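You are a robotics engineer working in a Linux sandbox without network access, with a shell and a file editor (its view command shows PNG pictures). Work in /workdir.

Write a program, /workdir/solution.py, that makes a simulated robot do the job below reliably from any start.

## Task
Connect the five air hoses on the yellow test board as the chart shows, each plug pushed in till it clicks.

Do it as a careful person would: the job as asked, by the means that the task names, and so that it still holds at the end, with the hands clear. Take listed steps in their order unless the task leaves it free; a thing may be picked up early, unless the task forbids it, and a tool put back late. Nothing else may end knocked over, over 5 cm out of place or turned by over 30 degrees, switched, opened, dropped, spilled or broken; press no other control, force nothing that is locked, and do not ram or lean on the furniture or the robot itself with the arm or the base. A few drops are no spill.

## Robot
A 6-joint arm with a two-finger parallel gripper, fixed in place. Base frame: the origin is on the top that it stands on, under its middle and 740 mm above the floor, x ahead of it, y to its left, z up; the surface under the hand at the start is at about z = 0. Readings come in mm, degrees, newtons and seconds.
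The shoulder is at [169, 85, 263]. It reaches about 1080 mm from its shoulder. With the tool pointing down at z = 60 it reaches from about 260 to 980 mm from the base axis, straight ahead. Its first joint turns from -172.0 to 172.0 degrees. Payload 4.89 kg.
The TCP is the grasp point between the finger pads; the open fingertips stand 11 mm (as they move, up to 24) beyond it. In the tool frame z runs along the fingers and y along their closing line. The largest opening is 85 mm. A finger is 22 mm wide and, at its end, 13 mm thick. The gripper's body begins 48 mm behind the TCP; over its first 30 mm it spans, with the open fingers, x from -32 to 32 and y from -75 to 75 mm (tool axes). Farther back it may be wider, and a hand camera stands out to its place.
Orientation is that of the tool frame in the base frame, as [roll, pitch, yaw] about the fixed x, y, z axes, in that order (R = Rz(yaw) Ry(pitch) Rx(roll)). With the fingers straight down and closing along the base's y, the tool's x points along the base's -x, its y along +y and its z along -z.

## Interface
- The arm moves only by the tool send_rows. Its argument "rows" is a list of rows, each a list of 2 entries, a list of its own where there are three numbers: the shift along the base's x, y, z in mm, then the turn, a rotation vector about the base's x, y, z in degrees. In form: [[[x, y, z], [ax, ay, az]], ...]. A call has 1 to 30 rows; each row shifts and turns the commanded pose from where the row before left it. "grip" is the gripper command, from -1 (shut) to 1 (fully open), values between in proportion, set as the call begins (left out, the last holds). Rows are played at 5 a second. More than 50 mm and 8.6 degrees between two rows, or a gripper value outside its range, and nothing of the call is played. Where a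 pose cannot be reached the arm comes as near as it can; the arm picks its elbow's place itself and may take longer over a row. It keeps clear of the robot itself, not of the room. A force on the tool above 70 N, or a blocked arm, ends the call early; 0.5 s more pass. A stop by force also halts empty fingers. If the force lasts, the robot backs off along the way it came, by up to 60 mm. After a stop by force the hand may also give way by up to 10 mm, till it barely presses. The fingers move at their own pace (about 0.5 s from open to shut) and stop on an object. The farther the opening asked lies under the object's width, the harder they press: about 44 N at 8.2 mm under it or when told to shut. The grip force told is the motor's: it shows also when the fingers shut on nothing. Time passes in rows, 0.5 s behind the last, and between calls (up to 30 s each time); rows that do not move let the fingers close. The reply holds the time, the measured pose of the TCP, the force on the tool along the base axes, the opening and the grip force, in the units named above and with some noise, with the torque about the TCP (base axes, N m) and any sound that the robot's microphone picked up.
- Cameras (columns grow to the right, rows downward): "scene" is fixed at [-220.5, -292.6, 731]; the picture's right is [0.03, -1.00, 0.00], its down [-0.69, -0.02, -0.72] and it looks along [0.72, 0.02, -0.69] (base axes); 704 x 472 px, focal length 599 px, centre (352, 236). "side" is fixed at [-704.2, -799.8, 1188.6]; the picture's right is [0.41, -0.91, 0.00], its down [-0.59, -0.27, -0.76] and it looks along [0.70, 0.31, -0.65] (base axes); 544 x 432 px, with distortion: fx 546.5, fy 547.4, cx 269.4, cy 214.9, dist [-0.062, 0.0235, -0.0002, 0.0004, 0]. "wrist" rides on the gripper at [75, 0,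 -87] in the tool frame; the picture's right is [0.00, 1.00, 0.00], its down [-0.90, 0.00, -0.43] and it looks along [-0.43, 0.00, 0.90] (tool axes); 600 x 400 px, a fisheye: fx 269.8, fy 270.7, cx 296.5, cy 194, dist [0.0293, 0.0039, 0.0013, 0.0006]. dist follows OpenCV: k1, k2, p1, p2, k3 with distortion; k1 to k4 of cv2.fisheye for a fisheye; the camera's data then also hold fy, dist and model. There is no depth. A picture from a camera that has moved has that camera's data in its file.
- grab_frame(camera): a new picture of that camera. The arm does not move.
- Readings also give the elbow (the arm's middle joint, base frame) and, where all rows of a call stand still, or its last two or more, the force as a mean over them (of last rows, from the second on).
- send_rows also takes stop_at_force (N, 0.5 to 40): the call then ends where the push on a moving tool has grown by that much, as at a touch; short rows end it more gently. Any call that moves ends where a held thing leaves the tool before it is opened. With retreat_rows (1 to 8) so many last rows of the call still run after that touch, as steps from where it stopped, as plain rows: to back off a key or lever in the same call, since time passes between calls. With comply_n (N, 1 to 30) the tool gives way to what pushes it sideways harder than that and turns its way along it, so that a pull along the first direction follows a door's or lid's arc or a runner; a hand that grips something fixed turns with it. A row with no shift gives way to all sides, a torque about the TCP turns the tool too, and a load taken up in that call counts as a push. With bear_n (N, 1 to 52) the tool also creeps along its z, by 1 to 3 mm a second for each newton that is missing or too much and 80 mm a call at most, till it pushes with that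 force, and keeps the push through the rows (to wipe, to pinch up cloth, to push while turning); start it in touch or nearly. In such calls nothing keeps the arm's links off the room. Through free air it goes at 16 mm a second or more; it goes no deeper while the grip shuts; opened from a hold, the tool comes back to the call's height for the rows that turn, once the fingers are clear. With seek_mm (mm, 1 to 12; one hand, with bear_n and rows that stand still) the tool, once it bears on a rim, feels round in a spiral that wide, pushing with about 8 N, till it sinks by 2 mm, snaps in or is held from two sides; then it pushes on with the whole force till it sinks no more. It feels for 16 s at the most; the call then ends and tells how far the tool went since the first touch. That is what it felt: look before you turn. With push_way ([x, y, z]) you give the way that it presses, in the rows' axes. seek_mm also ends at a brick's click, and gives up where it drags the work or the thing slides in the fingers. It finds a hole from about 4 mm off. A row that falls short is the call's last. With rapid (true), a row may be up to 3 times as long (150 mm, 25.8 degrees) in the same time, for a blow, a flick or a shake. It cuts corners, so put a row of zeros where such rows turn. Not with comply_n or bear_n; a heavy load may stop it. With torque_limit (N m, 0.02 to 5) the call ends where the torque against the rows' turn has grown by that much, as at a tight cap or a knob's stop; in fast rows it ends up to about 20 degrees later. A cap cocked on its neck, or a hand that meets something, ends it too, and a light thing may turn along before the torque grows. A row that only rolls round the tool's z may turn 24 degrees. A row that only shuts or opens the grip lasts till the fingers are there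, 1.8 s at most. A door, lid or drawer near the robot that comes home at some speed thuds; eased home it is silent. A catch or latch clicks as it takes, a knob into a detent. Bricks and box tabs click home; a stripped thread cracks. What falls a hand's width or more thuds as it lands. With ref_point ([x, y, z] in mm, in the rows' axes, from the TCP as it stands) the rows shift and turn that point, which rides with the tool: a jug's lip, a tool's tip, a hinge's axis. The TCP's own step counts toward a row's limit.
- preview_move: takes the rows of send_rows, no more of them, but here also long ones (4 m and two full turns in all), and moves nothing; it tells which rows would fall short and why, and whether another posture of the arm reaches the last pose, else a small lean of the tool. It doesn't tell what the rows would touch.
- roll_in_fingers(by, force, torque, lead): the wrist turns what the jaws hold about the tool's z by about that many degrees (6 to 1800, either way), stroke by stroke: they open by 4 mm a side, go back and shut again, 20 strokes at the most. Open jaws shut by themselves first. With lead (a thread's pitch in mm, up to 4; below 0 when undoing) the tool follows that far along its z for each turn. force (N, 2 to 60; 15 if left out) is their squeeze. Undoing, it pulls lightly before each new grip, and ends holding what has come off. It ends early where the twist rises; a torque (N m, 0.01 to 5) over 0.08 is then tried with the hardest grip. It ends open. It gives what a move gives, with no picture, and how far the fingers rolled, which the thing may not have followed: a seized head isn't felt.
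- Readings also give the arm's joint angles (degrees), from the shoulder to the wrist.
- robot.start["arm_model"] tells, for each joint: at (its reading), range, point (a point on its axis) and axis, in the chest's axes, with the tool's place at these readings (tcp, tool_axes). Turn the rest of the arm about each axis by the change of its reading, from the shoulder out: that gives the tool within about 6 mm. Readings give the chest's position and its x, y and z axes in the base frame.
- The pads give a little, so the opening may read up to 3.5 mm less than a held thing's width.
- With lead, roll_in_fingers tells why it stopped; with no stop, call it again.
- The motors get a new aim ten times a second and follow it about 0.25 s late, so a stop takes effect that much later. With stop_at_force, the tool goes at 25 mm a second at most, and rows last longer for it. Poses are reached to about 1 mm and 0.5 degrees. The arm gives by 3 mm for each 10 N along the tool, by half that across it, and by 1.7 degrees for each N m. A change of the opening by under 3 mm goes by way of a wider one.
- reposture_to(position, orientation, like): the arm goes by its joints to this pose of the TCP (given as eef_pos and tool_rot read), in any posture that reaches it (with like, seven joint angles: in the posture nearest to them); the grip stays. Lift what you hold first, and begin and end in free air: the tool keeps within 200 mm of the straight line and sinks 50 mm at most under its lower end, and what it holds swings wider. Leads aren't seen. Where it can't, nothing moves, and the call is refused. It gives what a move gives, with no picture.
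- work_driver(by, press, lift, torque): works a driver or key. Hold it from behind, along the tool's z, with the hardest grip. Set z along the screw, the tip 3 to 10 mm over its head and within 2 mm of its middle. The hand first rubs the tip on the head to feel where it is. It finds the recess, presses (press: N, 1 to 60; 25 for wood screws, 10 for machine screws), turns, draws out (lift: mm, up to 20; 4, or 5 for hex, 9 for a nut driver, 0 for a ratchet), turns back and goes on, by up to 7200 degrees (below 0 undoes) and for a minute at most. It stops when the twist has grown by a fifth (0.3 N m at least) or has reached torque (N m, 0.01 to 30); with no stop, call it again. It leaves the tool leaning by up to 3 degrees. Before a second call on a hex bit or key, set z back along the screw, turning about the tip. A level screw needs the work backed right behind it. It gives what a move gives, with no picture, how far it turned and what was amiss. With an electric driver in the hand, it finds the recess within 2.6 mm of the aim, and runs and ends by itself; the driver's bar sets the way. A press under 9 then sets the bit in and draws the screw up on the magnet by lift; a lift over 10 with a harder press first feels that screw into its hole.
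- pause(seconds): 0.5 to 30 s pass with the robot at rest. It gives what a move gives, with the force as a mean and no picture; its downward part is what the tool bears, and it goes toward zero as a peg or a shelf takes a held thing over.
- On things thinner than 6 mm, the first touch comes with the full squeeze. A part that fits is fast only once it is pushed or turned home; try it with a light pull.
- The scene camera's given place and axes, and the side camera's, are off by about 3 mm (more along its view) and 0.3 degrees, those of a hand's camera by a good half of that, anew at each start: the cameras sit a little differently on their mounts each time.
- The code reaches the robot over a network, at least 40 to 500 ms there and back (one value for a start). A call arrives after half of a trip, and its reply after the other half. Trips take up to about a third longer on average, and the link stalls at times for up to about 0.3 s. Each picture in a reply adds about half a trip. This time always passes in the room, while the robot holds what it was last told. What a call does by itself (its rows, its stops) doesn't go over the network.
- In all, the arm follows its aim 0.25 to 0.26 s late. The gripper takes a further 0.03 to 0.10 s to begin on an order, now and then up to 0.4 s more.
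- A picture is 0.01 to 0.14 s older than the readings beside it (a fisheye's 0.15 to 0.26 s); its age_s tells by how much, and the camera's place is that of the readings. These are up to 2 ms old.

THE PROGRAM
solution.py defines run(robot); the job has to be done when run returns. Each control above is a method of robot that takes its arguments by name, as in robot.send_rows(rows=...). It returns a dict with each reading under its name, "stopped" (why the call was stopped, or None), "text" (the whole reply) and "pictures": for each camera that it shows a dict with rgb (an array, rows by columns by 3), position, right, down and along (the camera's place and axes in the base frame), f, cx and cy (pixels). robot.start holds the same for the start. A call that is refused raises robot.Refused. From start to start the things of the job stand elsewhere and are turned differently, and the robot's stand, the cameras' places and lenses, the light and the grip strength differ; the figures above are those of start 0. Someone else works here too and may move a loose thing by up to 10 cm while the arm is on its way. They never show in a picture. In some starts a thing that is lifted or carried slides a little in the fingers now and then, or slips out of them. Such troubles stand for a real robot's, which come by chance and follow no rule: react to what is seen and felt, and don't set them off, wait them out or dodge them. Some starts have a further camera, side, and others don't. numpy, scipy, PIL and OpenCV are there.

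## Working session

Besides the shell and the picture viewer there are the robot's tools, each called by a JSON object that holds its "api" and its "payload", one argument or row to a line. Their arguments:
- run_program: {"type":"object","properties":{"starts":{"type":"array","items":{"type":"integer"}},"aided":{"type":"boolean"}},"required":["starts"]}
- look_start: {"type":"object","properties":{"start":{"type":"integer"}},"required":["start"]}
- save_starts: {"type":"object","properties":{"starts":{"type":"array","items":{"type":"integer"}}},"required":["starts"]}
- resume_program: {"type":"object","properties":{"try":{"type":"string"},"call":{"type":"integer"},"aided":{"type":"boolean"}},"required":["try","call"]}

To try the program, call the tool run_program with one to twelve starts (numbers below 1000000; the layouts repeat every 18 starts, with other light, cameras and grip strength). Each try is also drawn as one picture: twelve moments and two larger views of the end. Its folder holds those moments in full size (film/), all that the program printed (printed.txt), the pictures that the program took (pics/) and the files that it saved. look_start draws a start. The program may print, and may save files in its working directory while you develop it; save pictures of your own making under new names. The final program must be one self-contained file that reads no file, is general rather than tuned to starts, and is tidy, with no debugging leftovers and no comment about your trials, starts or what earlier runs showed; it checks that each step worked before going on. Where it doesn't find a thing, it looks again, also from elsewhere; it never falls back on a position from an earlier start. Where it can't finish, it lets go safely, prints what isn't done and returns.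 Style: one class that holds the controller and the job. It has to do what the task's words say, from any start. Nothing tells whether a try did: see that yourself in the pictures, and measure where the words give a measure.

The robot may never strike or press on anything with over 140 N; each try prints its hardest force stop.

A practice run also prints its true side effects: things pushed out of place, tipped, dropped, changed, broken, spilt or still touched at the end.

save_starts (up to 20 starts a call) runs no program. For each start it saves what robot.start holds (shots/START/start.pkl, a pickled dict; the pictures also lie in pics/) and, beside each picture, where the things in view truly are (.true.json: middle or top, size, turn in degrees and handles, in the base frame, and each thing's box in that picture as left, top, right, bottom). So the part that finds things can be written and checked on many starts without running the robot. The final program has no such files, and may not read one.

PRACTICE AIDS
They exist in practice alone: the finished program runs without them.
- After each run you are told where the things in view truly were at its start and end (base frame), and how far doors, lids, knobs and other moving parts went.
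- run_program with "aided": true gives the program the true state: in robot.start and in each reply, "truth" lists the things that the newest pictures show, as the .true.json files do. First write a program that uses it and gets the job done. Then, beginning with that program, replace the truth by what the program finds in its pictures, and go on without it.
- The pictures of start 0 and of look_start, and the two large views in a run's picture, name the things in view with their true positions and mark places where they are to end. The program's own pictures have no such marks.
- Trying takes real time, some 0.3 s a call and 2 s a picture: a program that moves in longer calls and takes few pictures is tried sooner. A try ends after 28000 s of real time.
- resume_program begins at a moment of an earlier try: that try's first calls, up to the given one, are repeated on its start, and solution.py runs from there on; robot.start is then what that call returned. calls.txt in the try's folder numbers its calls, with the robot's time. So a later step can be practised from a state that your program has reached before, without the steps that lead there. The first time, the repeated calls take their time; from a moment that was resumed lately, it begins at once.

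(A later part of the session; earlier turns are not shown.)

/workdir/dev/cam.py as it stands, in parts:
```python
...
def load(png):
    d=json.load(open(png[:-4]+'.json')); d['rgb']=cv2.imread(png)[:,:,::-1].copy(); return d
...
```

```bash
cd /workdir/dev; cat viz.py base.py mont.py ev.sh; ls ../runs/019_start9 ../runs/019_start9/pics | head -80; ls ../shots/9 ../shots/9/pics
```

```text
import sys; sys.path.insert(0,'/workdir')
from solution import *
def crop(view,p,size=26,out=300,colour=None):
    """zoomed picture, colour map, with model outline"""
    scale=np.linalg.norm(p.centre-view.position)/view.focal[0]
    c=project(view,p.centre); r=size/scale
    g=np.stack(np.meshgrid(np.linspace(-r,r,out),np.linspace(-r,r,out)),-1)+c
    gf=g.astype(np.float32)
    im=np.clip(cv2.remap(view.rgb,gf,None,cv2.INTER_CUBIC)[...,::-1]*255,0,255).astype(np.uint8)
    m=cv2.remap(colour_map(view,p.colour),gf,None,cv2.INTER_NEAREST)
    mm=cv2.cvtColor((m*200).astype(np.uint8),cv2.COLOR_GRAY2BGR)
    b,s,me=plug_gaps(view,pixel_rays(view,g.reshape(-1,2)),np.r_[p.centre,p.angles])
    for a,col in ((b,(255,0,255)),(s,(255,255,0))):
        cs=cv2.findContours((a.reshape(out,out)<0).astype(np.uint8),cv2.RETR_LIST,cv2.CHAIN_APPROX_NONE)[0]
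        cv2.drawContours(im,cs,-1,col,1); cv2.drawContours(mm,cs,-1,col,1)
    return im,mm
def sheet(rows,f='/tmp/a.png'):
    w=max(sum(i.shape[1] for i in r) for r in rows)
    R=[np.hstack(r) for r in rows]
    cv2.imwrite(f,np.vstack([cv2.copyMakeBorder(r,0,0,0,w-r.shape[1],0) for r in R]))
import pickle,gzip,glob
def load(f):
    things,state=pickle.load(gzip.open(f))
    for v in things.get('views',[]):
        v.rgb=(v.rgb*(state['balance']/255)).astype(np.float32); v.free=v.free.astype(np.float32)
    return SimpleNamespace(**things),state
def bgr(v): return np.clip(v.rgb[...,::-1]*255,0,255).astype(np.uint8)
def job(state,n):
    st=pickle.load(open(f'/workdir/shots/{n%18}/start.pkl','rb'))
    j=HoseJob(SimpleNamespace(start=st)); vars(j).update(state); return j
np.set_printoptions(precision=2,suppress=True,linewidth=200)
import numpy as np, time, pickle
from scipy.spatial.transform import Rotation as Rot
def Rm(r): return Rot.from_euler('xyz',r['tool_rot'],degrees=True).as_matrix()
def tool(az,tilt):
    a=np.radians(az); t=np.radians(tilt); h=np.array([np.cos(a),np.sin(a),0]); up=np.array([0,0,1.])
    z=h*np.sin(t)-up*np.cos(t); x=h*np.cos(t)+up*np.sin(t)
    return np.stack([x,np.cross(z,x),z],1)
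def grip(w): return w/42.5-1
class B:
    def __init__(s,robot):
        s.r=robot; s.last=robot.start
    @property
    def p(s): return np.array(s.last['eef_pos'])
    @property
    def R(s): return Rm(s.last)
    def send(s,rows,tag='',**kw):
        l=s.last=s.r.send_rows(rows=rows,**kw)
        extra={k:v for k,v in l.items() if k not in ('text','truth','pictures','time_s','eef_pos','tool_rot','force','mean force','torque','opening','grasp_force','joint angles','elbow',"joints allow a turn about the tool's z of",'chest position','chest axes') and v is not None}
        print(tag,'->',l['eef_pos'],l['tool_rot'],'F',l.get('mean force',l['force']),'T',l['torque'],'op',l['opening'],l['grasp_force'],'t',l['time_s'],str(extra)[:150])
        return l
    def go(s,p,R=None,step=40,rot=8,hold=0,**kw):
        p=np.array(p,float); R=s.R if R is None else R
        d=p-s.p; w=Rot.from_matrix(R@s.R.T).as_rotvec(degrees=True)
        n=int(max(1,np.ceil(np.linalg.norm(d)/step),np.ceil(np.linalg.norm(w)/rot)))
        rows=[[(d/n).tolist(),(w/n).tolist()]]*n+[[[0,0,0],[0,0,0]]]*hold
        while rows:
            l=s.send(rows[:30],'go %s'%np.round(p,1),**kw); rows=rows[30:]
        return l
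    def step(s,d,n=1,hold=0,**kw): return s.send([[list(map(float,d)),[0,0,0]]]*n+[[[0,0,0],[0,0,0]]]*hold,'step',**kw)
    def pic(s,c='wrist'):
        r=s.r.grab_frame(camera=c); return r
    def truth(s,col,c='scene'):
        r=s.pic(c)
        for t in r['truth']:
            if col in t['name']: print('   ',{k:v for k,v in t.items() if k not in('size','box')})
UP=np.array([0,0,1.])
def find(b,col,near):
    T=b.pic('scene')['truth']
    pl=min([t for t in T if t['name']==col+' hose plug'],key=lambda t:np.linalg.norm(np.array(t['centre'])-near)); ho=[t for t in T if t['name']==col+' air hose'][0]
    c=np.array(pl['centre']); e=min(np.array(ho['corners']),key=lambda q:np.linalg.norm(q-c)); a=c-e; a/=np.linalg.norm(a)
    return c-a*2.5,a
def pick(b,C,a,th=42,far=60):
    az=np.degrees(np.arctan2(a[1],a[0])); pitch=np.degrees(np.arcsin(-a[2]))
    R=tool(az,90-th-pitch); loc=np.array([-5.3,0,20.3]) if pitch<10 else np.array([-3.,0,18])
    tcp=C-R@loc
    b.go(tcp-R[:,2]*far+[0,0,20],R,grip=grip(30),hold=1); b.pic()
    b.go(tcp-R[:,2]*10,R,hold=1)
    b.go(tcp,R,step=5,hold=1,stop_at_force=5)
    b.step([0,0,0],4,grip=-1); b.pic()
    return b.R.T@(C-b.p)
import sys,cv2,numpy as np
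# usage: mont.py cols scale crop(x0,y0,x1,y1|-) files...
cols=int(sys.argv[1]); sc=float(sys.argv[2]); crop=sys.argv[3]; ims=[]
for f in sys.argv[4:]:
    im=cv2.imread(f)
    if crop!='-':
        x0,y0,x1,y1=map(int,crop.split(',')); im=im[y0:y1,x0:x1]
    im=cv2.resize(im,None,fx=sc,fy=sc,interpolation=cv2.INTER_CUBIC if sc>1 else cv2.INTER_AREA)
    cv2.putText(im,f.split('/')[-1][:-4],(3,14),0,0.5,(255,255,255),3); cv2.putText(im,f.split('/')[-1][:-4],(3,14),0,0.5,(0,0,0),1); ims.append(im)
h=max(i.shape[0] for i in ims); w=max(i.shape[1] for i in ims)
ims=[cv2.copyMakeBorder(i,0,h-i.shape[0],0,w-i.shape[1],0) for i in ims]
while len(ims)%cols: ims.append(np.zeros_like(ims[0]))
cv2.imwrite('/tmp/a.png',np.vstack([np.hstack(ims[i:i+cols]) for i in range(0,len(ims),cols)]))
# ev.sh RUN FROM TO
awk -v a=$2 -v b=$3 '{t=substr($1,2,length($1)-2)+0} t>=a && t<=b' /workdir/runs/$1/log.txt | cut -c1-${4:-200}
../runs/019_start9:
calls.txt
film
film.png
k0034_survey.pkl
k0048_take.pkl
k0078_hold.pkl
k0109_landed.pkl
k0119_take.pkl
k0132_hold.pkl
k0165_survey.pkl
k0184_take.pkl
k0215_hold.pkl
k0243_landed.pkl
k0258_dear.pkl
k0275_landed.pkl
k0286_take.pkl
k0306_hold.pkl
k0352_survey.pkl
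k0371_take.pkl
k0404_hold.pkl
k0437_hold.pkl
k0466_hold.pkl
k0492_landed.pkl
k0508_lost.pkl
k0524_take.pkl
k0544_hold.pkl
k0568_survey.pkl
k0579_take.pkl
k0653_survey.pkl
k0664_take.pkl
k0740_survey.pkl
k0753_survey.pkl
k0765_survey.pkl
k0778_survey.pkl
k0790_survey.pkl
k0802_survey.pkl
k0815_survey.pkl
k0828_survey.pkl
log.txt
pics
printed.txt
solution.py

../runs/019_start9/pics:
000_scene.json
000_scene.png
000_side.json
000_side.png
000_wrist.json
000_wrist.png
004_wrist.json
004_wrist.png
006_wrist.json
006_wrist.png
009_wrist.json
009_wrist.png
011_wrist.json
011_wrist.png
014_wrist.json
014_wrist.png
016_wrist.json
016_wrist.png
019_wrist.json
019_wrist.png
021_wrist.json
021_wrist.png
023_wrist.json
023_wrist.png
026_wrist.json
026_wrist.png
029_wrist.json
029_wrist.png
031_wrist.json
031_wrist.png
034_wrist.json
034_wrist.png
046_scene.json
046_scene.png
047_wrist.json
../shots/9:
pics
start.pkl

../shots/9/pics:
000_scene.json
000_scene.png
000_scene.true.json
000_side.json
000_side.png
000_side.true.json
000_wrist.json
000_wrist.png
000_wrist.true.json
```

```bash
cd /workdir/runs/019_start9/pics; python3 /workdir/dev/mont.py 3 0.9 - 000_scene.png 000_side.png 019_wrist.png 021_wrist.png 023_wrist.png 026_wrist.png; cd /workdir; python3 - <<'E'
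import json
for t in json.load(open('shots/9/pics/000_scene.true.json')) if isinstance(json.load(open('shots/9/pics/000_scene.true.json')),list) else json.load(open('shots/9/pics/000_scene.true.json'))['things']:
    print({k:v for k,v in t.items() if k not in('box',)}) if 'red' in t['name'] or 'blue' in t['name'] else None
E
```

```text
{'name': 'red air hose', 'centre': [583.0, -393.0, -31.0], 'corners': [[558.0, -478.0, -159.0], [628.0, -255.0, 14.0], [628.0, -255.0, 14.0], [558.0, -478.0, -159.0]], 'top_z': 24.0}
{'name': 'red hose plug', 'centre': [557.0, -483.0, -177.0], 'size': [14.0, 14.0, 42.0], 'yaw': -133.0, 'tilt': 15, 'foot_top_z': [-200.0, -154.0]}
{'name': 'red hose plug', 'centre': [633.0, -237.0, 11.0], 'size': [14.0, 14.0, 42.0], 'yaw': -38.0, 'tilt': 80, 'foot_top_z': [-2.0, 23.0]}
{'name': 'blue air hose', 'centre': [395.0, -191.0, 4.0], 'corners': [[567.0, -195.0, 7.0], [567.0, -195.0, 7.0], [223.0, -189.0, 7.0], [223.0, -189.0, 7.0]], 'top_z': 7.0}
{'name': 'blue hose plug', 'centre': [204.0, -188.0, 7.0], 'size': [14.0, 14.0, 42.0], 'yaw': -169.0, 'tilt': 90, 'foot_top_z': [0.0, 14.0]}
{'name': 'blue hose plug', 'centre': [586.0, -196.0, 7.0], 'size': [14.0, 14.0, 42.0], 'yaw': 166.0, 'tilt': 90, 'foot_top_z': [0.0, 14.0]}
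```

View /tmp/a.png

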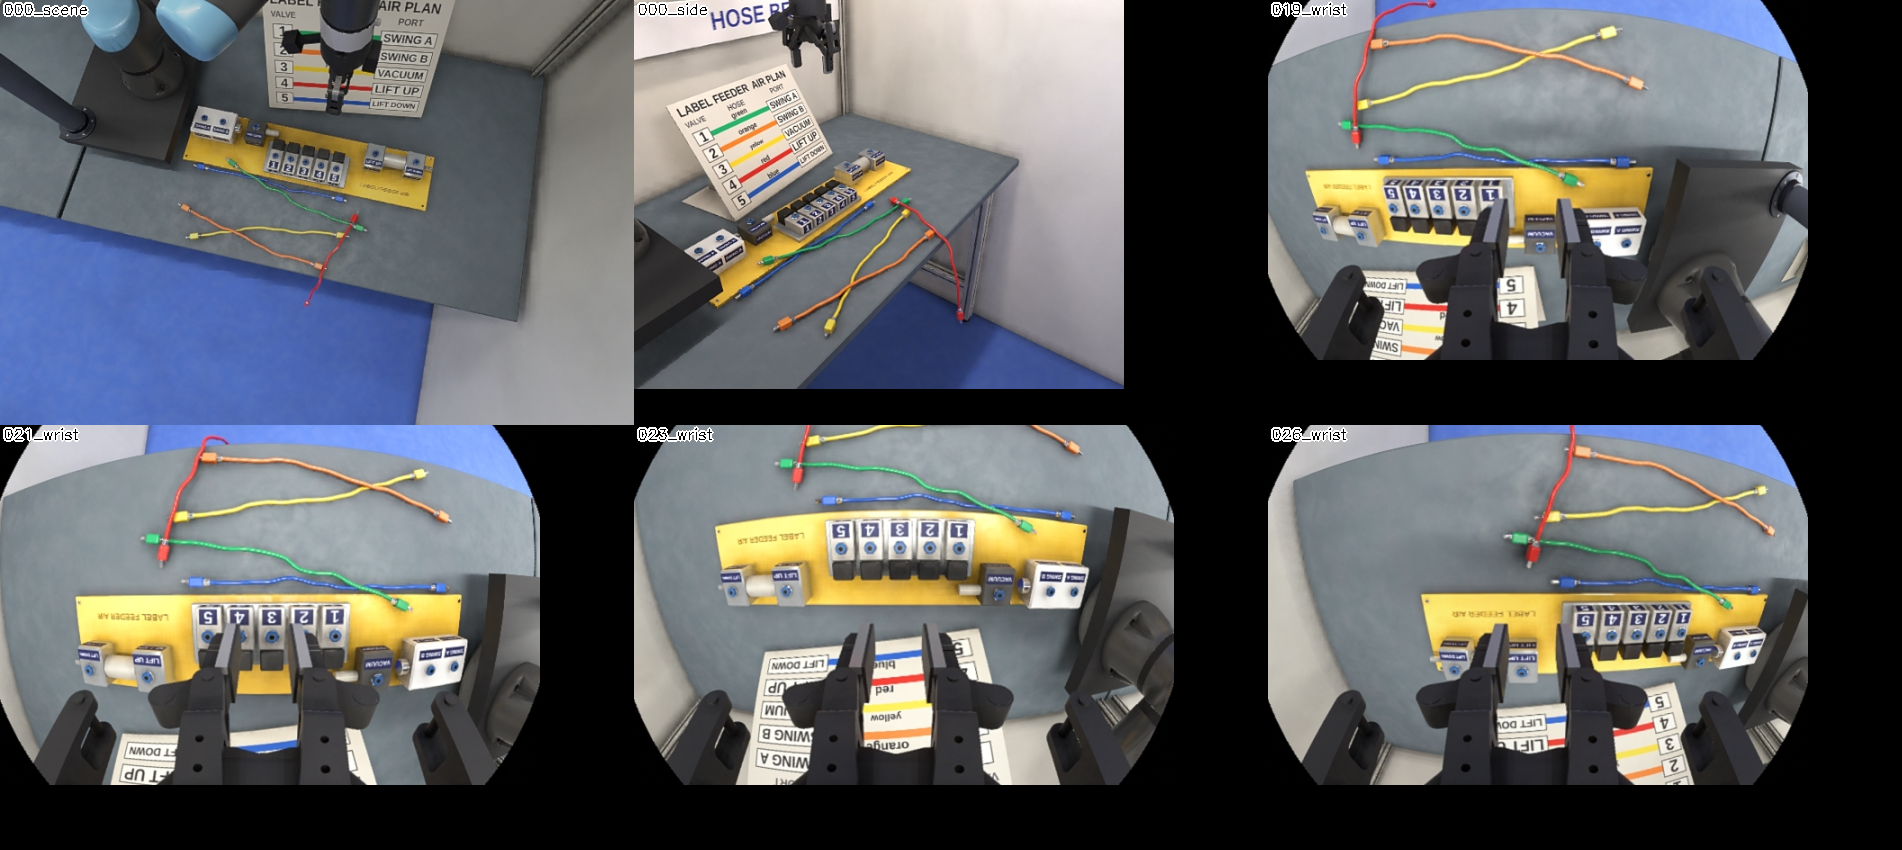

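```bash
cd /workdir/shots; for i in $(seq 0 17); do cp $i/pics/000_scene.png /tmp/s$i.png; done; python3 /workdir/dev/mont.py 4 0.68 - $(for i in 8 9 12 13 14 15 16 17; do echo /tmp/s$i.png; done); cd /workdir; python3 - <<'E'
import json,glob
for n in range(18):
    seen={}
    for f in glob.glob(f'shots/{n}/pics/*.true.json'):
        d=json.load(open(f)); d=d if isinstance(d,list) else d['things']
        for t in d:
            if 'plug' in t['name']: seen[(t['name'],tuple(t['centre']))]=1
    print(n,len(seen),[(k[0].split()[0],k[1][2]) for k in seen if k[1][2]<5 or k[1][2]>20])
E
```

```text
0 10 []
1 10 []
2 10 []
3 10 []
4 10 []
5 10 []
6 10 []
7 10 []
8 10 [('red', 21.0)]
9 10 [('red', -177.0)]
10 10 []
11 10 []
12 10 []
13 10 []
14 10 [('green', 50.0), ('yellow', 40.0)]
15 10 [('red', 35.0)]
16 10 []
17 10 []
```

View /tmp/a.png

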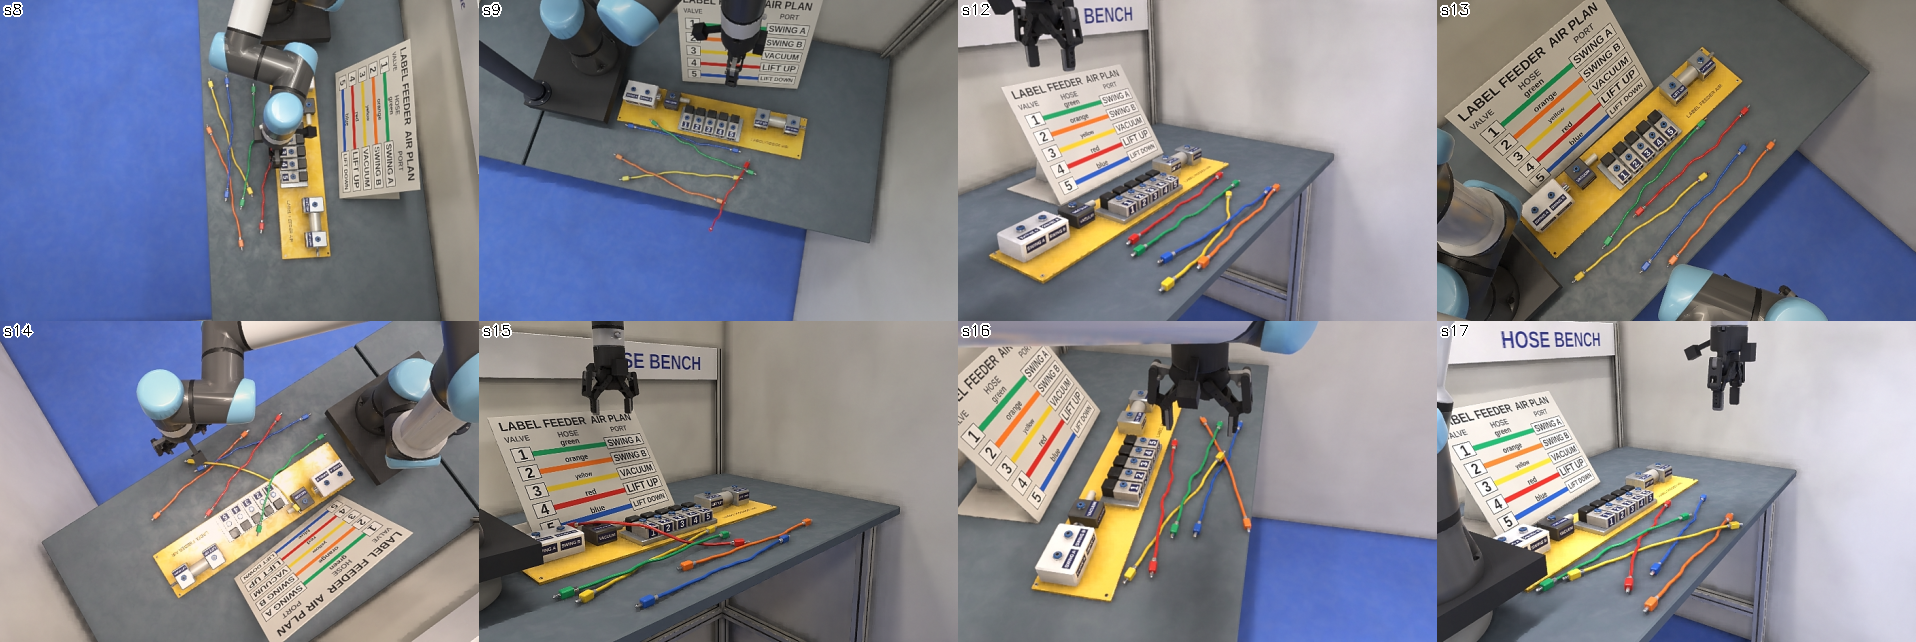

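```bash
cd /workdir/dev; cat drift.py o12.py; python3 drift.py '01[789]*'
```

```text
import glob,re,sys
for f in sorted(sum([glob.glob(f'/workdir/runs/{a}/log.txt') for a in sys.argv[1:]],[])):
    L=open(f).read().split('\n'); last=None; st=None
    for i,l in enumerate(L):
        m=re.match(r'\[\d+\] landing (\S+) (.*?) (\d+)\.0( (\S+))?$',l)
        if m: last=m; st=None
        if last and ' steer ' in l and st is None and '[' in l[6:]: st=eval(l[l.index('[',3):l.rindex(']')+1])
        if 'MISHAP ' in l: last=None
        if ' landed ' in l and last and st:
            b=float(last[3]); got=float(l.split()[-2]); w=lambda a:(a+180)%360-180
            p=next((x for x in L[i+1:i+3] if ' plug ' in x),'')
            ang=re.findall(r'\[(.*?)\]',p)[2] if p and 'true off' in p else ''
            print(f[14:25],last[2],'bearing',b,'turn',w(st[-1]-b-180),'hang swing',w(st[13]-b-180) if len(st)>13 else None,'drift %.0f'%w(got-b),'r',l.split()[-1],'plug',ang); last=None
from fake import *
n=int(sys.argv[1]); colour=sys.argv[2]; done=sys.argv[3].split(',')
j=Fake(n,0,False)
for c in done:
    if c in PLAN:
        for s in PLAN[c]: j.seated[s]=c
        j.bows[c]=hose_bow(PLAN[c][0],SOCKETS[PLAN[c][1]]+SEATED*UP,-UP)
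j.hold=usual_hold(float(sys.argv[4]) if len(sys.argv)>4 else 42.); j.hold.colour=colour
for first,second in (PLAN[colour],PLAN[colour][::-1]):
    sequel=j.second_sequel(first,second)
    st=j.stances(j.hold,first)
    print(first,'stances',' '.join(f'{a:.0f}:{c:.0f}' for a,c in zip(st.azimuths[::2],st.costs[::2]) if c<120))
    for sl in SLANTS[:3]: print('  second',second,sl,' '.join(f'{a:.0f}:{c:.0f}' for a,c in zip(sequel[sl].azimuths[::2],sequel[sl].costs[::2]) if c<120))
    print('  grasp',' '.join(f"{b}:{j.grasp_choices(landing_spot(first,b)+18*UP,b,42.,sequel)[0].min():.0f}" for b in range(185,356,10)))
print([(round(p.cost),p.socket,int(p.bearing),int(p.azimuth),round(p.rest)) for p in j.plan_landings([])[:8]])
017_start0/ valve 3 bearing 225.0 turn -45.0 hang swing -15.0 drift -24 r 286.62 plug 205.0, 38.0, -8.0
017_start0/ SWING A bearing 275.0 turn -115.0 hang swing -60.0 drift -41 r 275.56 plug 
017_start2/ valve 3 bearing 305.0 turn 35.0 hang swing 0.0 drift 11 r 285.1 plug 309.0, 37.0, 8.0
017_start2/ valve 5 bearing 225.0 turn -40.0 hang swing 0.0 drift -17 r 297.76 plug 215.0, 33.0, -6.0
017_start2/ valve 1 bearing 315.0 turn 105.0 hang swing 45.0 drift 33 r 289.95 plug 349.0, 31.0, -21.0
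017_start2/ valve 2 bearing 315.0 turn 120.0 hang swing 45.0 drift 33 r 269.47 plug 357.0, 48.0, -3.0
017_start4/ valve 4 bearing 315.0 turn 75.0 hang swing 15.0 drift 33 r 283.32 plug 
017_start4/ valve 4 bearing 315.0 turn 15.0 hang swing 0.0 drift -18 r 297.84 plug 306.0, 33.0, -27.0
017_start4/ valve 3 bearing 315.0 turn 15.0 hang swing 0.0 drift 2 r 265.87 plug 311.0, 41.0, -8.0
017_start4/ valve 1 bearing 315.0 turn 85.0 hang swing 15.0 drift 24 r 281.32 plug 
018_start0/ valve 3 bearing 225.0 turn -45.0 hang swing -15.0 drift 0 r 259.98 plug 251.0, 48.0, 0.0
018_start0/ valve 4 bearing 225.0 turn -45.0 hang swing 0.0 drift 8 r 226.59 plug 280.0, 55.0, 21.0
018_start0/ valve 5 bearing 225.0 turn -40.0 hang swing 0.0 drift -19 r 287.62 plug 212.0, 38.0, -6.0
018_start0/ valve 1 bearing 315.0 turn 90.0 hang swing 15.0 drift 33 r 276.1 plug 335.0, 44.0, 16.0
018_start4/ valve 4 bearing 315.0 turn 20.0 hang swing 0.0 drift 4 r 249.93 plug 300.0, 55.0, -13.0
018_start4/ valve 5 bearing 205.0 turn -85.0 hang swing -75.0 drift 3 r 253.16 plug 238.0, 44.0, -25.0
018_start4/ valve 3 bearing 315.0 turn 55.0 hang swing 0.0 drift -1 r 258.35 plug 293.0, 42.0, 13.0
018_start4/ valve 1 bearing 305.0 turn 95.0 hang swing 15.0 drift 5 r 261.49 plug 288.0, 42.0, 11.0
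018_start4/ valve 2 bearing 315.0 turn 120.0 hang swing 15.0 drift 33 r 274.84 plug 343.0, 45.0, -15.0
019_start1/ valve 3 bearing 235.0 turn -55.0 hang swing -15.0 drift -3 r 270.52 plug 240.0, 41.0, -21.0
019_start1/ valve 1 bearing 305.0 turn 95.0 hang swing 15.0 drift 12 r 258.99 plug 294.0, 49.0, 12.0
019_start1/ valve 2 bearing 305.0 turn 130.0 hang swing 30.0 drift 30 r 247.05 plug 305.0, 50.0, -43.0
019_start1/ valve 4 bearing 225.0 turn -40.0 hang swing -15.0 drift 4 r 291.53 plug 239.0, 34.0, -19.0
019_start11 valve 3 bearing 315.0 turn 20.0 hang swing 0.0 drift 3 r 288.3 plug 312.0, 36.0, 9.0
019_start11 valve 1 bearing 305.0 turn 95.0 hang swing 0.0 drift 8 r 269.34 plug 286.0, 42.0, 33.0
019_start11 valve 2 bearing 295.0 turn 140.0 hang swing 30.0 drift 27 r 262.78 plug 301.0, 42.0, -27.0
019_start11 valve 4 bearing 295.0 turn 130.0 hang swing 30.0 drift 53 r 273.94 plug 331.0, 42.0, 19.0
019_start11 valve 5 bearing 205.0 turn -95.0 hang swing -75.0 drift -14 r 282.18 plug 201.0, 40.0, 30.0
019_start5/ valve 3 bearing 305.0 turn 35.0 hang swing 0.0 drift 7 r 280.49 plug 302.0, 39.0, 12.0
019_start5/ valve 1 bearing 305.0 turn 115.0 hang swing 15.0 drift 5 r 257.83 plug 285.0, 47.0, -36.0
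019_start5/ valve 2 bearing 305.0 turn 125.0 hang swing 30.0 drift 41 r 249.7 plug 324.0, 55.0, 17.0
019_start5/ valve 4 bearing 235.0 turn -30.0 hang swing 0.0 drift -8 r 287.85 plug 237.0, 39.0, -2.0
019_start6/ valve 3 bearing 305.0 turn 35.0 hang swing 0.0 drift 13 r 281.17 plug 306.0, 38.0, -7.0
019_start6/ valve 1 bearing 305.0 turn 115.0 hang swing 15.0 drift 14 r 268.73 plug 302.0, 41.0, -25.0
019_start6/ valve 4 bearing 225.0 turn -35.0 hang swing 0.0 drift 4 r 268.37 plug 244.0, 51.0, -11.0
019_start6/ valve 2 bearing 305.0 turn 125.0 hang swing 30.0 drift 43 r 267.99 plug 342.0, 47.0, -14.0
019_start7/ valve 3 bearing 235.0 turn -20.0 hang swing 0.0 drift -10 r 251.77 plug 257.0, 36.0, 57.0
019_start7/ valve 4 bearing 225.0 turn -35.0 hang swing 0.0 drift 2 r 252.42 plug 253.0, 45.0, 8.0
019_start7/ LIFT DOWN bearing 275.0 turn 140.0 hang swing 15.0 drift 16 r 262.2 plug 267.0, 41.0, -16.0
019_start7/ valve 1 bearing 315.0 turn 105.0 hang swing 15.0 drift 33 r 275.42 plug 333.0, 43.0, 33.0
019_start7/ valve 2 bearing 305.0 turn 130.0 hang swing 30.0 drift 43 r 268.42 plug 335.0, 45.0, -25.0
019_start9/ valve 3 bearing 225.0 turn -45.0 hang swing -15.0 drift -12 r 270.79 plug 230.0, 44.0, -8.0
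019_start9/ valve 1 bearing 305.0 turn 95.0 hang swing 15.0 drift 12 r 272.13 plug 296.0, 41.0, -16.0
019_start9/ valve 2 bearing 305.0 turn 130.0 hang swing 30.0 drift 43 r 269.44 plug 341.0, 46.0, -7.0
```

```bash
cd /workdir/runs; for r in 019_start1 019_start5 019_start6 019_start7 019_start11; do echo == $r; grep -E "CHOSE|landing|landed|MISHAP|dear|SEATED|grip seated" $r/log.txt | cut -c1-110; done
```

```text
== 019_start1
[34] CHOSE yellow  []
[54] landing 4.33 valve 3 235.0 -14.3
[108] landed [33.45, -39.66, 18.0] 231.76 270.52
[169] CHOSE green  []
[189] landing 39.27 valve 1 305.0 24.7
[241] landed [-39.47, -43.02, 18.0] 316.97 258.99
[257] dear 239.21 56.8 {'blue': 62}
[257] MISHAP0 sweep green 316.97 333.0 -5.67 50.0 14.0 0.0 0.0
[274] landed [-9.12, -35.44, 18.0] 325.54 275.29
[282] dear 217.76 68.7 {}
[282] MISHAP0 sweep green 325.54 339.0 -5.67 50.0 14.0 0.0 0.0
[298] landed [13.96, -13.85, 18.0] 337.4 283.11
[374] CHOSE orange  []
[394] landing 87.48 valve 2 305.0 33.8
[444] landed [-22.91, -8.03, 18.0] 335.14 247.05
[530] CHOSE red  []
[555] landing 8.65 valve 4 225.0 -11.7
[621] landed [30.38, -74.67, 18.0] 229.04 291.53
[686] CHOSE blue  []
[709] landing 43.81 LIFT DOWN 285.0 33.8
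[764] MISHAP0 free end not at once 0
[790] dear inf 28.09 {}
[790] MISHAP0 sweep blue 365.85 309.0 11.33 110.0 9.0 280.0 -20.0
[815] MISHAP0 free end not at once 0
[825] MISHAP0 replug blue
[825] grip seated LIFT DOWN 0.0 6.94 42.0 260.0
[838] landing 67.02 LIFT DOWN 315.0 27.3
[890] MISHAP0 free end not at once 0
[900] MISHAP0 replug blue
[900] grip seated LIFT DOWN 0.0 0.42 42.0 265.0
[913] landing 70.49 valve 5 225.0 -11.7
[974] MISHAP0 free end not at once 0
[1067] MISHAP0 press again valve 4 1.05
[1067] grip seated valve 4 1.05 4.51 42.0 270.0
[1100] SEATED 10 True setbacks 0
== 019_start5
[38] CHOSE yellow  []
[61] landing 7.45 valve 3 305.0 9.1
[112] landed [3.01, -18.37, 18.0] 311.93 280.49
[177] CHOSE green  []
[205] landing 38.21 valve 1 305.0 28.6
[259] landed [-70.85, -79.03, 18.0] 310.23 257.83
[328] CHOSE orange  []
[349] landing 61.56 valve 2 305.0 32.5
[411] landed [-2.52, 41.13, 18.0] 346.03 249.7
[443] MISHAP the orange plug sits badly in the fingers
[466] landed [10.39, -4.22, 18.0] 315.91 275.37
[531] CHOSE red  []
[557] landing 27.15 LIFT UP 305.0 27.3
[607] MISHAP0 no click LIFT UP
[642] MISHAP0 free end not at once 0
[653] MISHAP0 replug red
[653] grip seated LIFT UP 0.0 0.54 42.0 250.0
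[666] landing 5.15 valve 4 235.0 -9.1
[720] landed [-11.94, -20.17, 18.0] 226.99 287.85
[785] CHOSE blue  []
[811] landing 44.32 LIFT DOWN 275.0 35.1
[873] MISHAP0 free end not at once 0
[884] MISHAP0 replug blue
[884] grip seated LIFT DOWN 0.0 6.55 42.0 260.0
[897] landing 52.64 valve 5 305.0 35.1
[949] MISHAP0 free end not at once 0
[1043] MISHAP0 press again valve 2 1.07
[1043] grip seated valve 2 1.07 5.39 42.0 270.0
[1079] SEATED 10 True setbacks 1
== 019_start6
[36] CHOSE yellow  []
[59] landing 6.16 valve 3 305.0 9.1
[107] landed [24.99, 2.66, 18.0] 318.14 281.17
[168] CHOSE green  []
[188] landing 39.13 valve 1 305.0 27.3
[237] landed [-32.49, -53.88, 18.0] 318.78 268.73
[303] CHOSE red  []
[331] landing 16.87 valve 4 225.0 -9.1
[384] landed [39.17, -47.65, 18.0] 229.16 268.37
[446] CHOSE orange  ['orange']
[472] landing 61.16 valve 2 305.0 32.5
[529] landed [17.05, 44.52, 18.0] 347.74 267.99
[584] MISHAP0 no click SWING B
[610] MISHAP0 no click SWING B
[632] MISHAP0 no click SWING B
[661] MISHAP0 no click SWING B
[664] MISHAP the plug did not click into SWING B
[686] landed [3.62, 3.76, 18.0] 316.13 264.95
[751] CHOSE blue  []
[774] landing 44.12 LIFT DOWN 275.0 35.1
[830] MISHAP0 free end not at once 0
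[841] MISHAP0 replug blue
[841] grip seated LIFT DOWN 0.0 6.55 42.0 260.0
[853] landing 52.43 valve 5 305.0 35.1
[904] MISHAP0 free end not at once 0
[1000] SEATED 10 True setbacks 1
== 019_start7
[43] CHOSE yellow  []
[74] landing 7.12 valve 3 305.0 9.1
[132] MISHAP0 free end not at once 0
[146] MISHAP0 replug yellow
[146] grip seated valve 3 0.0 1.0 42.0 230.0
[160] landing 5.64 valve 3 235.0 -5.2
[216] landed [-5.9, 23.31, 18.0] 225.35 251.77
[292] CHOSE red  []
[318] landing 6.94 valve 4 215.0 -1.3
[330] MISHAP a move ended early (stopped in row 12: the held thing left the tool; the commanded pose is now th
[334] MISHAP0 heard ['thud']
[347] CHOSE red  []
[373] landing 16.12 valve 4 225.0 -9.1
[443] landed [41.35, -28.13, 18.0] 226.64 252.42
[512] MISHAP0 no click LIFT UP
[556] CHOSE orange aside ['orange']
[627] CHOSE orange aside ['orange']
[658] MISHAP a move ended early (stopped in row 9: the held thing left the tool; the commanded pose is now the
[675] CHOSE blue  []
[705] landing 44.43 LIFT DOWN 275.0 35.1
[766] MISHAP0 free end not at once 0
[799] dear inf 28.09 {}
[799] MISHAP0 sweep blue 364.37 303.0 6.77 110.0 14.0 260.0 -20.0
[829] landed [-49.31, -22.13, 18.0] 291.25 262.2
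[901] CHOSE green  []
[930] landing 43.9 valve 1 315.0 24.7
[989] landed [21.18, 36.19, 18.0] 348.32 275.42
[1086] CHOSE orange  []
[1108] landing 66.76 valve 2 305.0 33.8
[1161] MISHAP0 no click valve 2
[1196] landed [15.61, 40.59, 18.0] 348.12 268.42
[1301] SEATED 10 True setbacks 2
== 019_start11
[32] CHOSE yellow  []
[52] landing 5.54 valve 3 315.0 5.2
[103] landed [9.11, -24.99, 18.0] 317.54 288.3
[161] CHOSE green  []
[180] landing 8.01 valve 1 305.0 23.4
[230] landed [-43.35, -59.36, 18.0] 312.61 269.34
[290] CHOSE orange  []
[315] landing 70.5 valve 2 295.0 36.4
[369] landed [-26.42, -35.98, 18.0] 321.71 262.78
[430] CHOSE red  []
[454] landing 75.5 valve 4 295.0 33.8
[508] landed [41.46, 81.12, 18.0] 348.17 273.94
[515] dear inf 28.88 {}
[515] MISHAP0 sweep red 348.17 303.0 4.53 50.0 9.0 20.0 20.0
[550] landed [151.27, 169.74, 18.0] 349.93 300.23
[566] dear inf 40.9 {}
[566] MISHAP0 sweep red 349.93 303.0 6.33 110.0 14.0 20.0 20.0
[592] landed [-34.07, -40.17, 18.0] 292.79 284.64
[650] CHOSE blue  []
[673] landing 90.14 valve 5 205.0 -24.7
[732] landed [-11.63, -54.32, 18.0] 191.39 282.18
[800] SEATED 10 True setbacks 0
```

```bash
cd /workdir/dev; sh ev.sh 019_start6 529 750 190; echo; sh ev.sh 019_start5 411 466 190;  sh ev.sh 019_start5 550 640 190; echo; sh ev.sh 019_start7 443 550 190;  sh ev.sh 019_start7 1100 1190 190
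```

```text
[529] landed [17.05, 44.52, 18.0] 347.74 267.99
[541]  plug [219.8, -55.3, 14.8] [342.0, 47.0, -14.0] [0.24, 0.27, 0.22] 0.38 1.0 true off [-2.4, 0.4, 1.8, 1.8, 4.8]
[541] grasp 23.88 {}
[548] hold 14.6 31.7 [-2.91, 0.0, 20.39] 55.89
[548] steer 49.7 [308, 297, 286, 276, 265, 265, 264, 264, 270] 32.42
[562]  plug [-235.7, 57.6, 98.2] [-90.0, 90.0, 0.0] [14.0] -3.42 0.82 true off [-3.3, -0.1, 0.8, -3.0, 6.0]
[572] feel 1 True 4.58
[572] lean 7.5 1.0 63.38
[576] push True 2.11 [-0.48, 0.2] [0.8, -1.3, -0.2] []
[582] seek  it sank and bears again, or is h 7.14 [-1.24, -1.48] []
[584] press True 7.19 [-0.3, 0.2, 0.9] []
[584] MISHAP0 no click SWING B
[587]  plug [-234.1, 59.4, 98.3] [-89.0, 90.0, 0.0] [14.0] 0.85 0.81 true off [-0.1, 0.4, -1.3, 0.0, -3.0]
[596] feel 1 True 0.3
[596] lean -4.51 1.0 58.87
[601] push True 5.28 [-0.69, -0.21] [0.4, -0.3, -3.0] []
[609] seek  it sank and bears again, or is h 8.55 [-0.45, -1.71] []
[610] press True 8.54 [0.3, -0.2, 0.1] []
[610] MISHAP0 no click SWING B
[614]  plug [-235.1, 58.4, 98.9] [-90.0, 90.0, 0.0] [14.0] -0.9 0.85 true off [-1.5, 0.3, -3.4, -3.0, 3.0]
[623] feel 1 True -0.02
[623] lean 9.97 1.0 68.84
[627] push True 1.1 [0.83, 0.49] [1.1, -0.4, -0.4] []
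[630] seek  it sank and bears again, or is h 7.42 [-0.88, -0.83] []
[632] press True 7.42 [-0.2, -0.4, 0.2] []
[632] MISHAP0 no click SWING B
[635]  plug [-235.3, 58.9, 99.1] [-90.0, 90.0, 0.0] [14.0] 0.46 0.64 true off [-0.3, -0.4, 1.1, -3.0, -3.0]
[644] feel 1 True 0.3
[644] lean -4.5 1.0 64.34
[649] push True 2.74 [-0.49, -0.88] [-0.3, -1.0, -0.2] []
[659] seek  it sank and bears again, or is h 8.72 [-0.72, -1.39] []
[661] press True 8.67 [-0.1, -0.5, 0.0] []
[661] MISHAP0 no click SWING B
[664] MISHAP the plug did not click into SWING B
[666] steer 17.21 [270, 267, 264, 271, 278, 284, 291, 298, 315, 315, 315] 30.86
[666] put down 315.0
[686] landed [3.62, 3.76, 18.0] 316.13 264.95
[697]  plug [149.7, -182.2, 16.9] [298.0, 42.0, -25.0] [0.11, 0.15, 0.12] 0.41 1.0 true off [-1.3, -0.5, -1.5, 0.2, 2.9]
[697] grasp 18.08 {}
[703] hold 13.9 32.1 [-2.73, 0.0, 22.49] 56.17
[703] steer 41.79 [289, 282, 275, 268, 271, 264, 257, 270, 270] 29.37
[715]  plug [-233.9, 60.0, 98.2] [-90.0, 90.0, 0.0] [13.9] -1.41 0.87 true off [-1.3, 0.1, -2.8, -3.0, 6.0]
[725] feel 1 True -0.54
[725] lean -0.88 1.0 55.29
[729] push True 3.22 [-0.24, 0.79] [-1.2, -0.9, -1.6] []
[735] seek  it sank and bears again, or is h 12.19 [-0.49, -2.01] ['snap']
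[737] press True 12.18 [-0.8, 0.0, 2.0] ['snap']

[411] landed [-2.52, 41.13, 18.0] 346.03 249.7
[423]  plug [200.2, -58.4, 17.4] [324.0, 55.0, 17.0] [0.25, 0.24, 0.19] 0.46 1.0 true off [-2.1, 1.0, 1.5, 0.7, 6.0]
[423] grasp 26.13 {'red': 7}
[430] hold 14.3 24.1 [-3.3, 0.0, 20.11] 55.94
[430] steer 48.76 [306, 296, 285, 275, 265, 264, 264, 264, 270] 31.92
[443]  plug [-235.8, 59.9, 98.4] [-90.0, 90.0, 0.0] [13.9] 11.71 0.65 true off [13.0, 0.8, 19.3, 6.2, 15.2]
[443] MISHAP the orange plug sits badly in the fingers
[445] steer 13.29 [270, 267, 274, 281, 287, 294, 301, 308, 315, 315, 315] 37.35
[445] put down 315.0
[466] landed [10.39, -4.22, 18.0] 315.91 275.37
[550]  plug [276.4, -55.8, 8.3] [-2.0, -3.0, -7.0] [0.15, 0.15, 0.11] 0.0 1.0 true off [-1.1, 1.4, -1.4, 2.5, -2.9]
[550] grasp 52.87 {}
[557] hold 14.6 24.2 [-9.18, -0.0, 27.75] 56.0
[557] landing 27.15 LIFT UP 305.0 27.3
[557] steer 41.04 [15, 15, 15, 15, 30, 45, 60, 75, 90, 105, 120, 135, 125, 125, 140, 155, 170, 200, 230, 240] 17.7
[584]  plug [170.6, 58.8, 99.0] [-120.0, 90.0, 0.0] [14.6] -1.55 0.9 true off [-1.5, -0.5, 0.5, -2.6, 1.5]
[594] feel 1 True 1.52
[594] lean 2.49 1.0 58.49
[599] push True 3.06 [-0.0, -0.29] [0.6, -0.7, -0.7] []
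[605] seek  it sank and bears again, or is h 8.59 [-1.23, -1.57] []
[607] press True 9.44 [-1.3, 0.3, 0.3] []
[607] MISHAP0 no click LIFT UP
[611]  plug [169.7, 58.3, 99.0] [-120.0, 90.0, 0.0] [14.2] -0.25 0.9 true off [-0.5, 0.1, -0.3, 1.5, 2.6]
[621] feel 1 True 2.47
[621] lean -0.96 1.0 57.52
[626] push True 4.28 [-0.62, 0.07] [-0.3, -0.3, -0.8] []
[631] seek  it sank and bears again, or is h 12.76 [-1.27, -2.11] ['snap']
[633] press True 12.79 [-0.8, 0.1, 0.4] ['snap']

[443] landed [41.35, -28.13, 18.0] 226.64 252.42
[457]  plug [-132.4, -180.3, 17.6] [253.0, 45.0, 8.0] [0.14, 0.14, 0.11] 0.44 1.0 true off [-0.6, -0.1, -0.4, 0.1, 1.7]
[457] grasp 0.47 {}
[465] hold 14.1 25.5 [-2.53, 0.0, 19.06] 41.95
[465] steer 13.09 [254, 251, 249, 247, 254, 262, 269, 277, 285] 10.2
[477]  plug [169.3, 58.7, 99.8] [-75.0, 90.0, 0.0] [14.1] 1.46 0.9 true off [0.3, 0.1, 3.2, 0.8, -2.9]
[488] feel 1 True 1.82
[488] lean 2.98 1.0 44.93
[494] push True 4.14 [0.43, -0.54] [0.8, 0.6, -0.9] []
[509] seek  it sank and bears again, or is h 8.24 [0.71, -0.32] []
[512] press True 8.26 [-1.1, -0.2, 1.1] []
[512] MISHAP0 no click LIFT UP
[516]  plug [169.8, 59.3, 99.0] [-75.0, 90.0, 0.0] [14.1] -0.35 0.9 true off [-1.5, -0.4, 2.7, -2.2, -3.9]
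[526] feel 1 True -0.03
[526] lean -5.04 1.0 39.89
[532] push True 2.02 [0.42, -0.36] [-0.1, 0.7, -1.1] []
[536] seek  it sank and bears again, or is h 12.57 [0.59, -0.26] ['snap']
[538] press True 12.61 [-0.9, -0.3, -0.1] ['snap']
[1108] hold 13.9 26.4 [-4.36, 0.0, 22.14] 49.0
[1108] landing 66.76 valve 2 305.0 33.8
[1108] steer 44.46 [180, 180, 180, 180, 180, 180, 180, 180, 180, 180, 180, 165, 155, 155, 170, 185, 215, 230, 245, 255] 21.0
[1132]  plug [-39.3, 0.5, 92.9] [-105.0, 90.0, 0.0] [13.9] -1.1 0.81 true off [-0.6, -0.3, 0.9, -0.8, -2.9]
[1144] feel 1 True 0.16
[1144] lean 0.26 1.0 49.26
[1148] push True 2.27 [-0.14, -0.38] [0.8, 0.0, -0.6] []
[1159] seek  it sank and bears again, or is h 9.16 [0.17, -0.81] []
[1161] press True 9.25 [-0.9, 0.6, 1.3] []
[1161] MISHAP0 no click valve 2
[1165]  plug [-40.2, -0.0, 92.8] [-105.0, 90.0, 0.0] [13.9] -0.49 0.83 true off [0.4, -0.2, 1.4, 0.0, -0.0]
[1176] feel 1 True 1.58
[1176] lean -2.42 1.0 46.84
[1181] push True 0.06 [0.15, -0.12] [0.7, -0.5, 0.4] []
[1186] seek  it sank and bears again, or is h 11.36 [-0.41, -1.1] ['snap']
[1188] press True 11.43 [-1.1, -0.4, 1.0] ['snap']
```

```bash
cd /workdir/dev; cat pushes.sh t_exp.py | cut -c1-200; grep -n -E "^ *[0-9]+" ../runs/019_start6/calls.txt | awk '{print}' | sed -n 1,3p | cut -c1-300; grep -E "57[0-9]\.|58[0-4]\." ../runs/019_start6/calls.txt | cut -c1-400
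```

```text
for r in "$@"; do echo "== $r"; grep -E "feel|lean|push|seek|press" /workdir/runs/$r/log.txt | sed 's/ it sank and bears again, or is h//' | awk '{ if ($2=="feel") printf "\n%s feel %s %s", $1,$3,$5; 


class Exp(HoseJob):
    def far(self):
        truth = self.robot.grab_frame(camera="scene").get("truth")
        centre, axis = self.held_plug()
        T = [(np.array(t["centre"]) - self.origin) @ self.axes for t in truth if t["name"] == self.hold.colour + " hose plug"]
        T = [q for q in T if np.linalg.norm(q - centre) > 40]
        az = azimuth_of(self.pose[1][:, 0])
        self.note("  far", centre.round(), round(az), [np.array([(q - centre) @ heading(az), (q - centre) @ heading(az + 90), q[2]]).round().tolist() for q in T], [q.round().tolist() for q in T])

    def carry(self, way):
        self.move(way[:1], 10.0, settle=0)
        for a, b in ((1, 5), (5, 6), (6, 13), (13, 14), (14, 15), (15, 17), (17, 99)):
            self.move(way[a:b], 18.0, 6.0, settle=0)
            self.far()

    def work(self):
        self.locate_board()
        for colour in ("blue", "blue", "blue", "orange", "green", "red"):
            views = self.survey()
            plugs = find_plugs(views, colour)
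            grasps = sorted((self.plan_grasp(plug, views, {}) for plug in plugs), key=lambda grasp: grasp.cost)
            if not grasps or grasps[0].cost > 40:
                self.note("skip", colour)
                continue
            plug = grasps[0].plug
            self.note("CHOSE", colour)
            try:
                self.take(colour, plug.centre, plug.angles[0], {})
                twins = [other.centre for other in plugs if other is not plug]
                self.hold.far_end = twins[0] if len(twins) == 1 else plug.centre - 360 * heading(plug.angles[0])
                self.lay_down(views, [])
            except RuntimeError as e:
                self.note("MISHAP", e)
                self.recover()


def run(robot):
    Exp(robot).work()
1:1 1.1 s send_rows
2:2 7.0 s send_rows
3:3 7.3 s grab_frame
234 570.3 s send_rows
235 571.8 s send_rows
236 574.0 s send_rows
237 576.2 s send_rows
238 582.0 s send_rows
239 583.7 s send_rows
```

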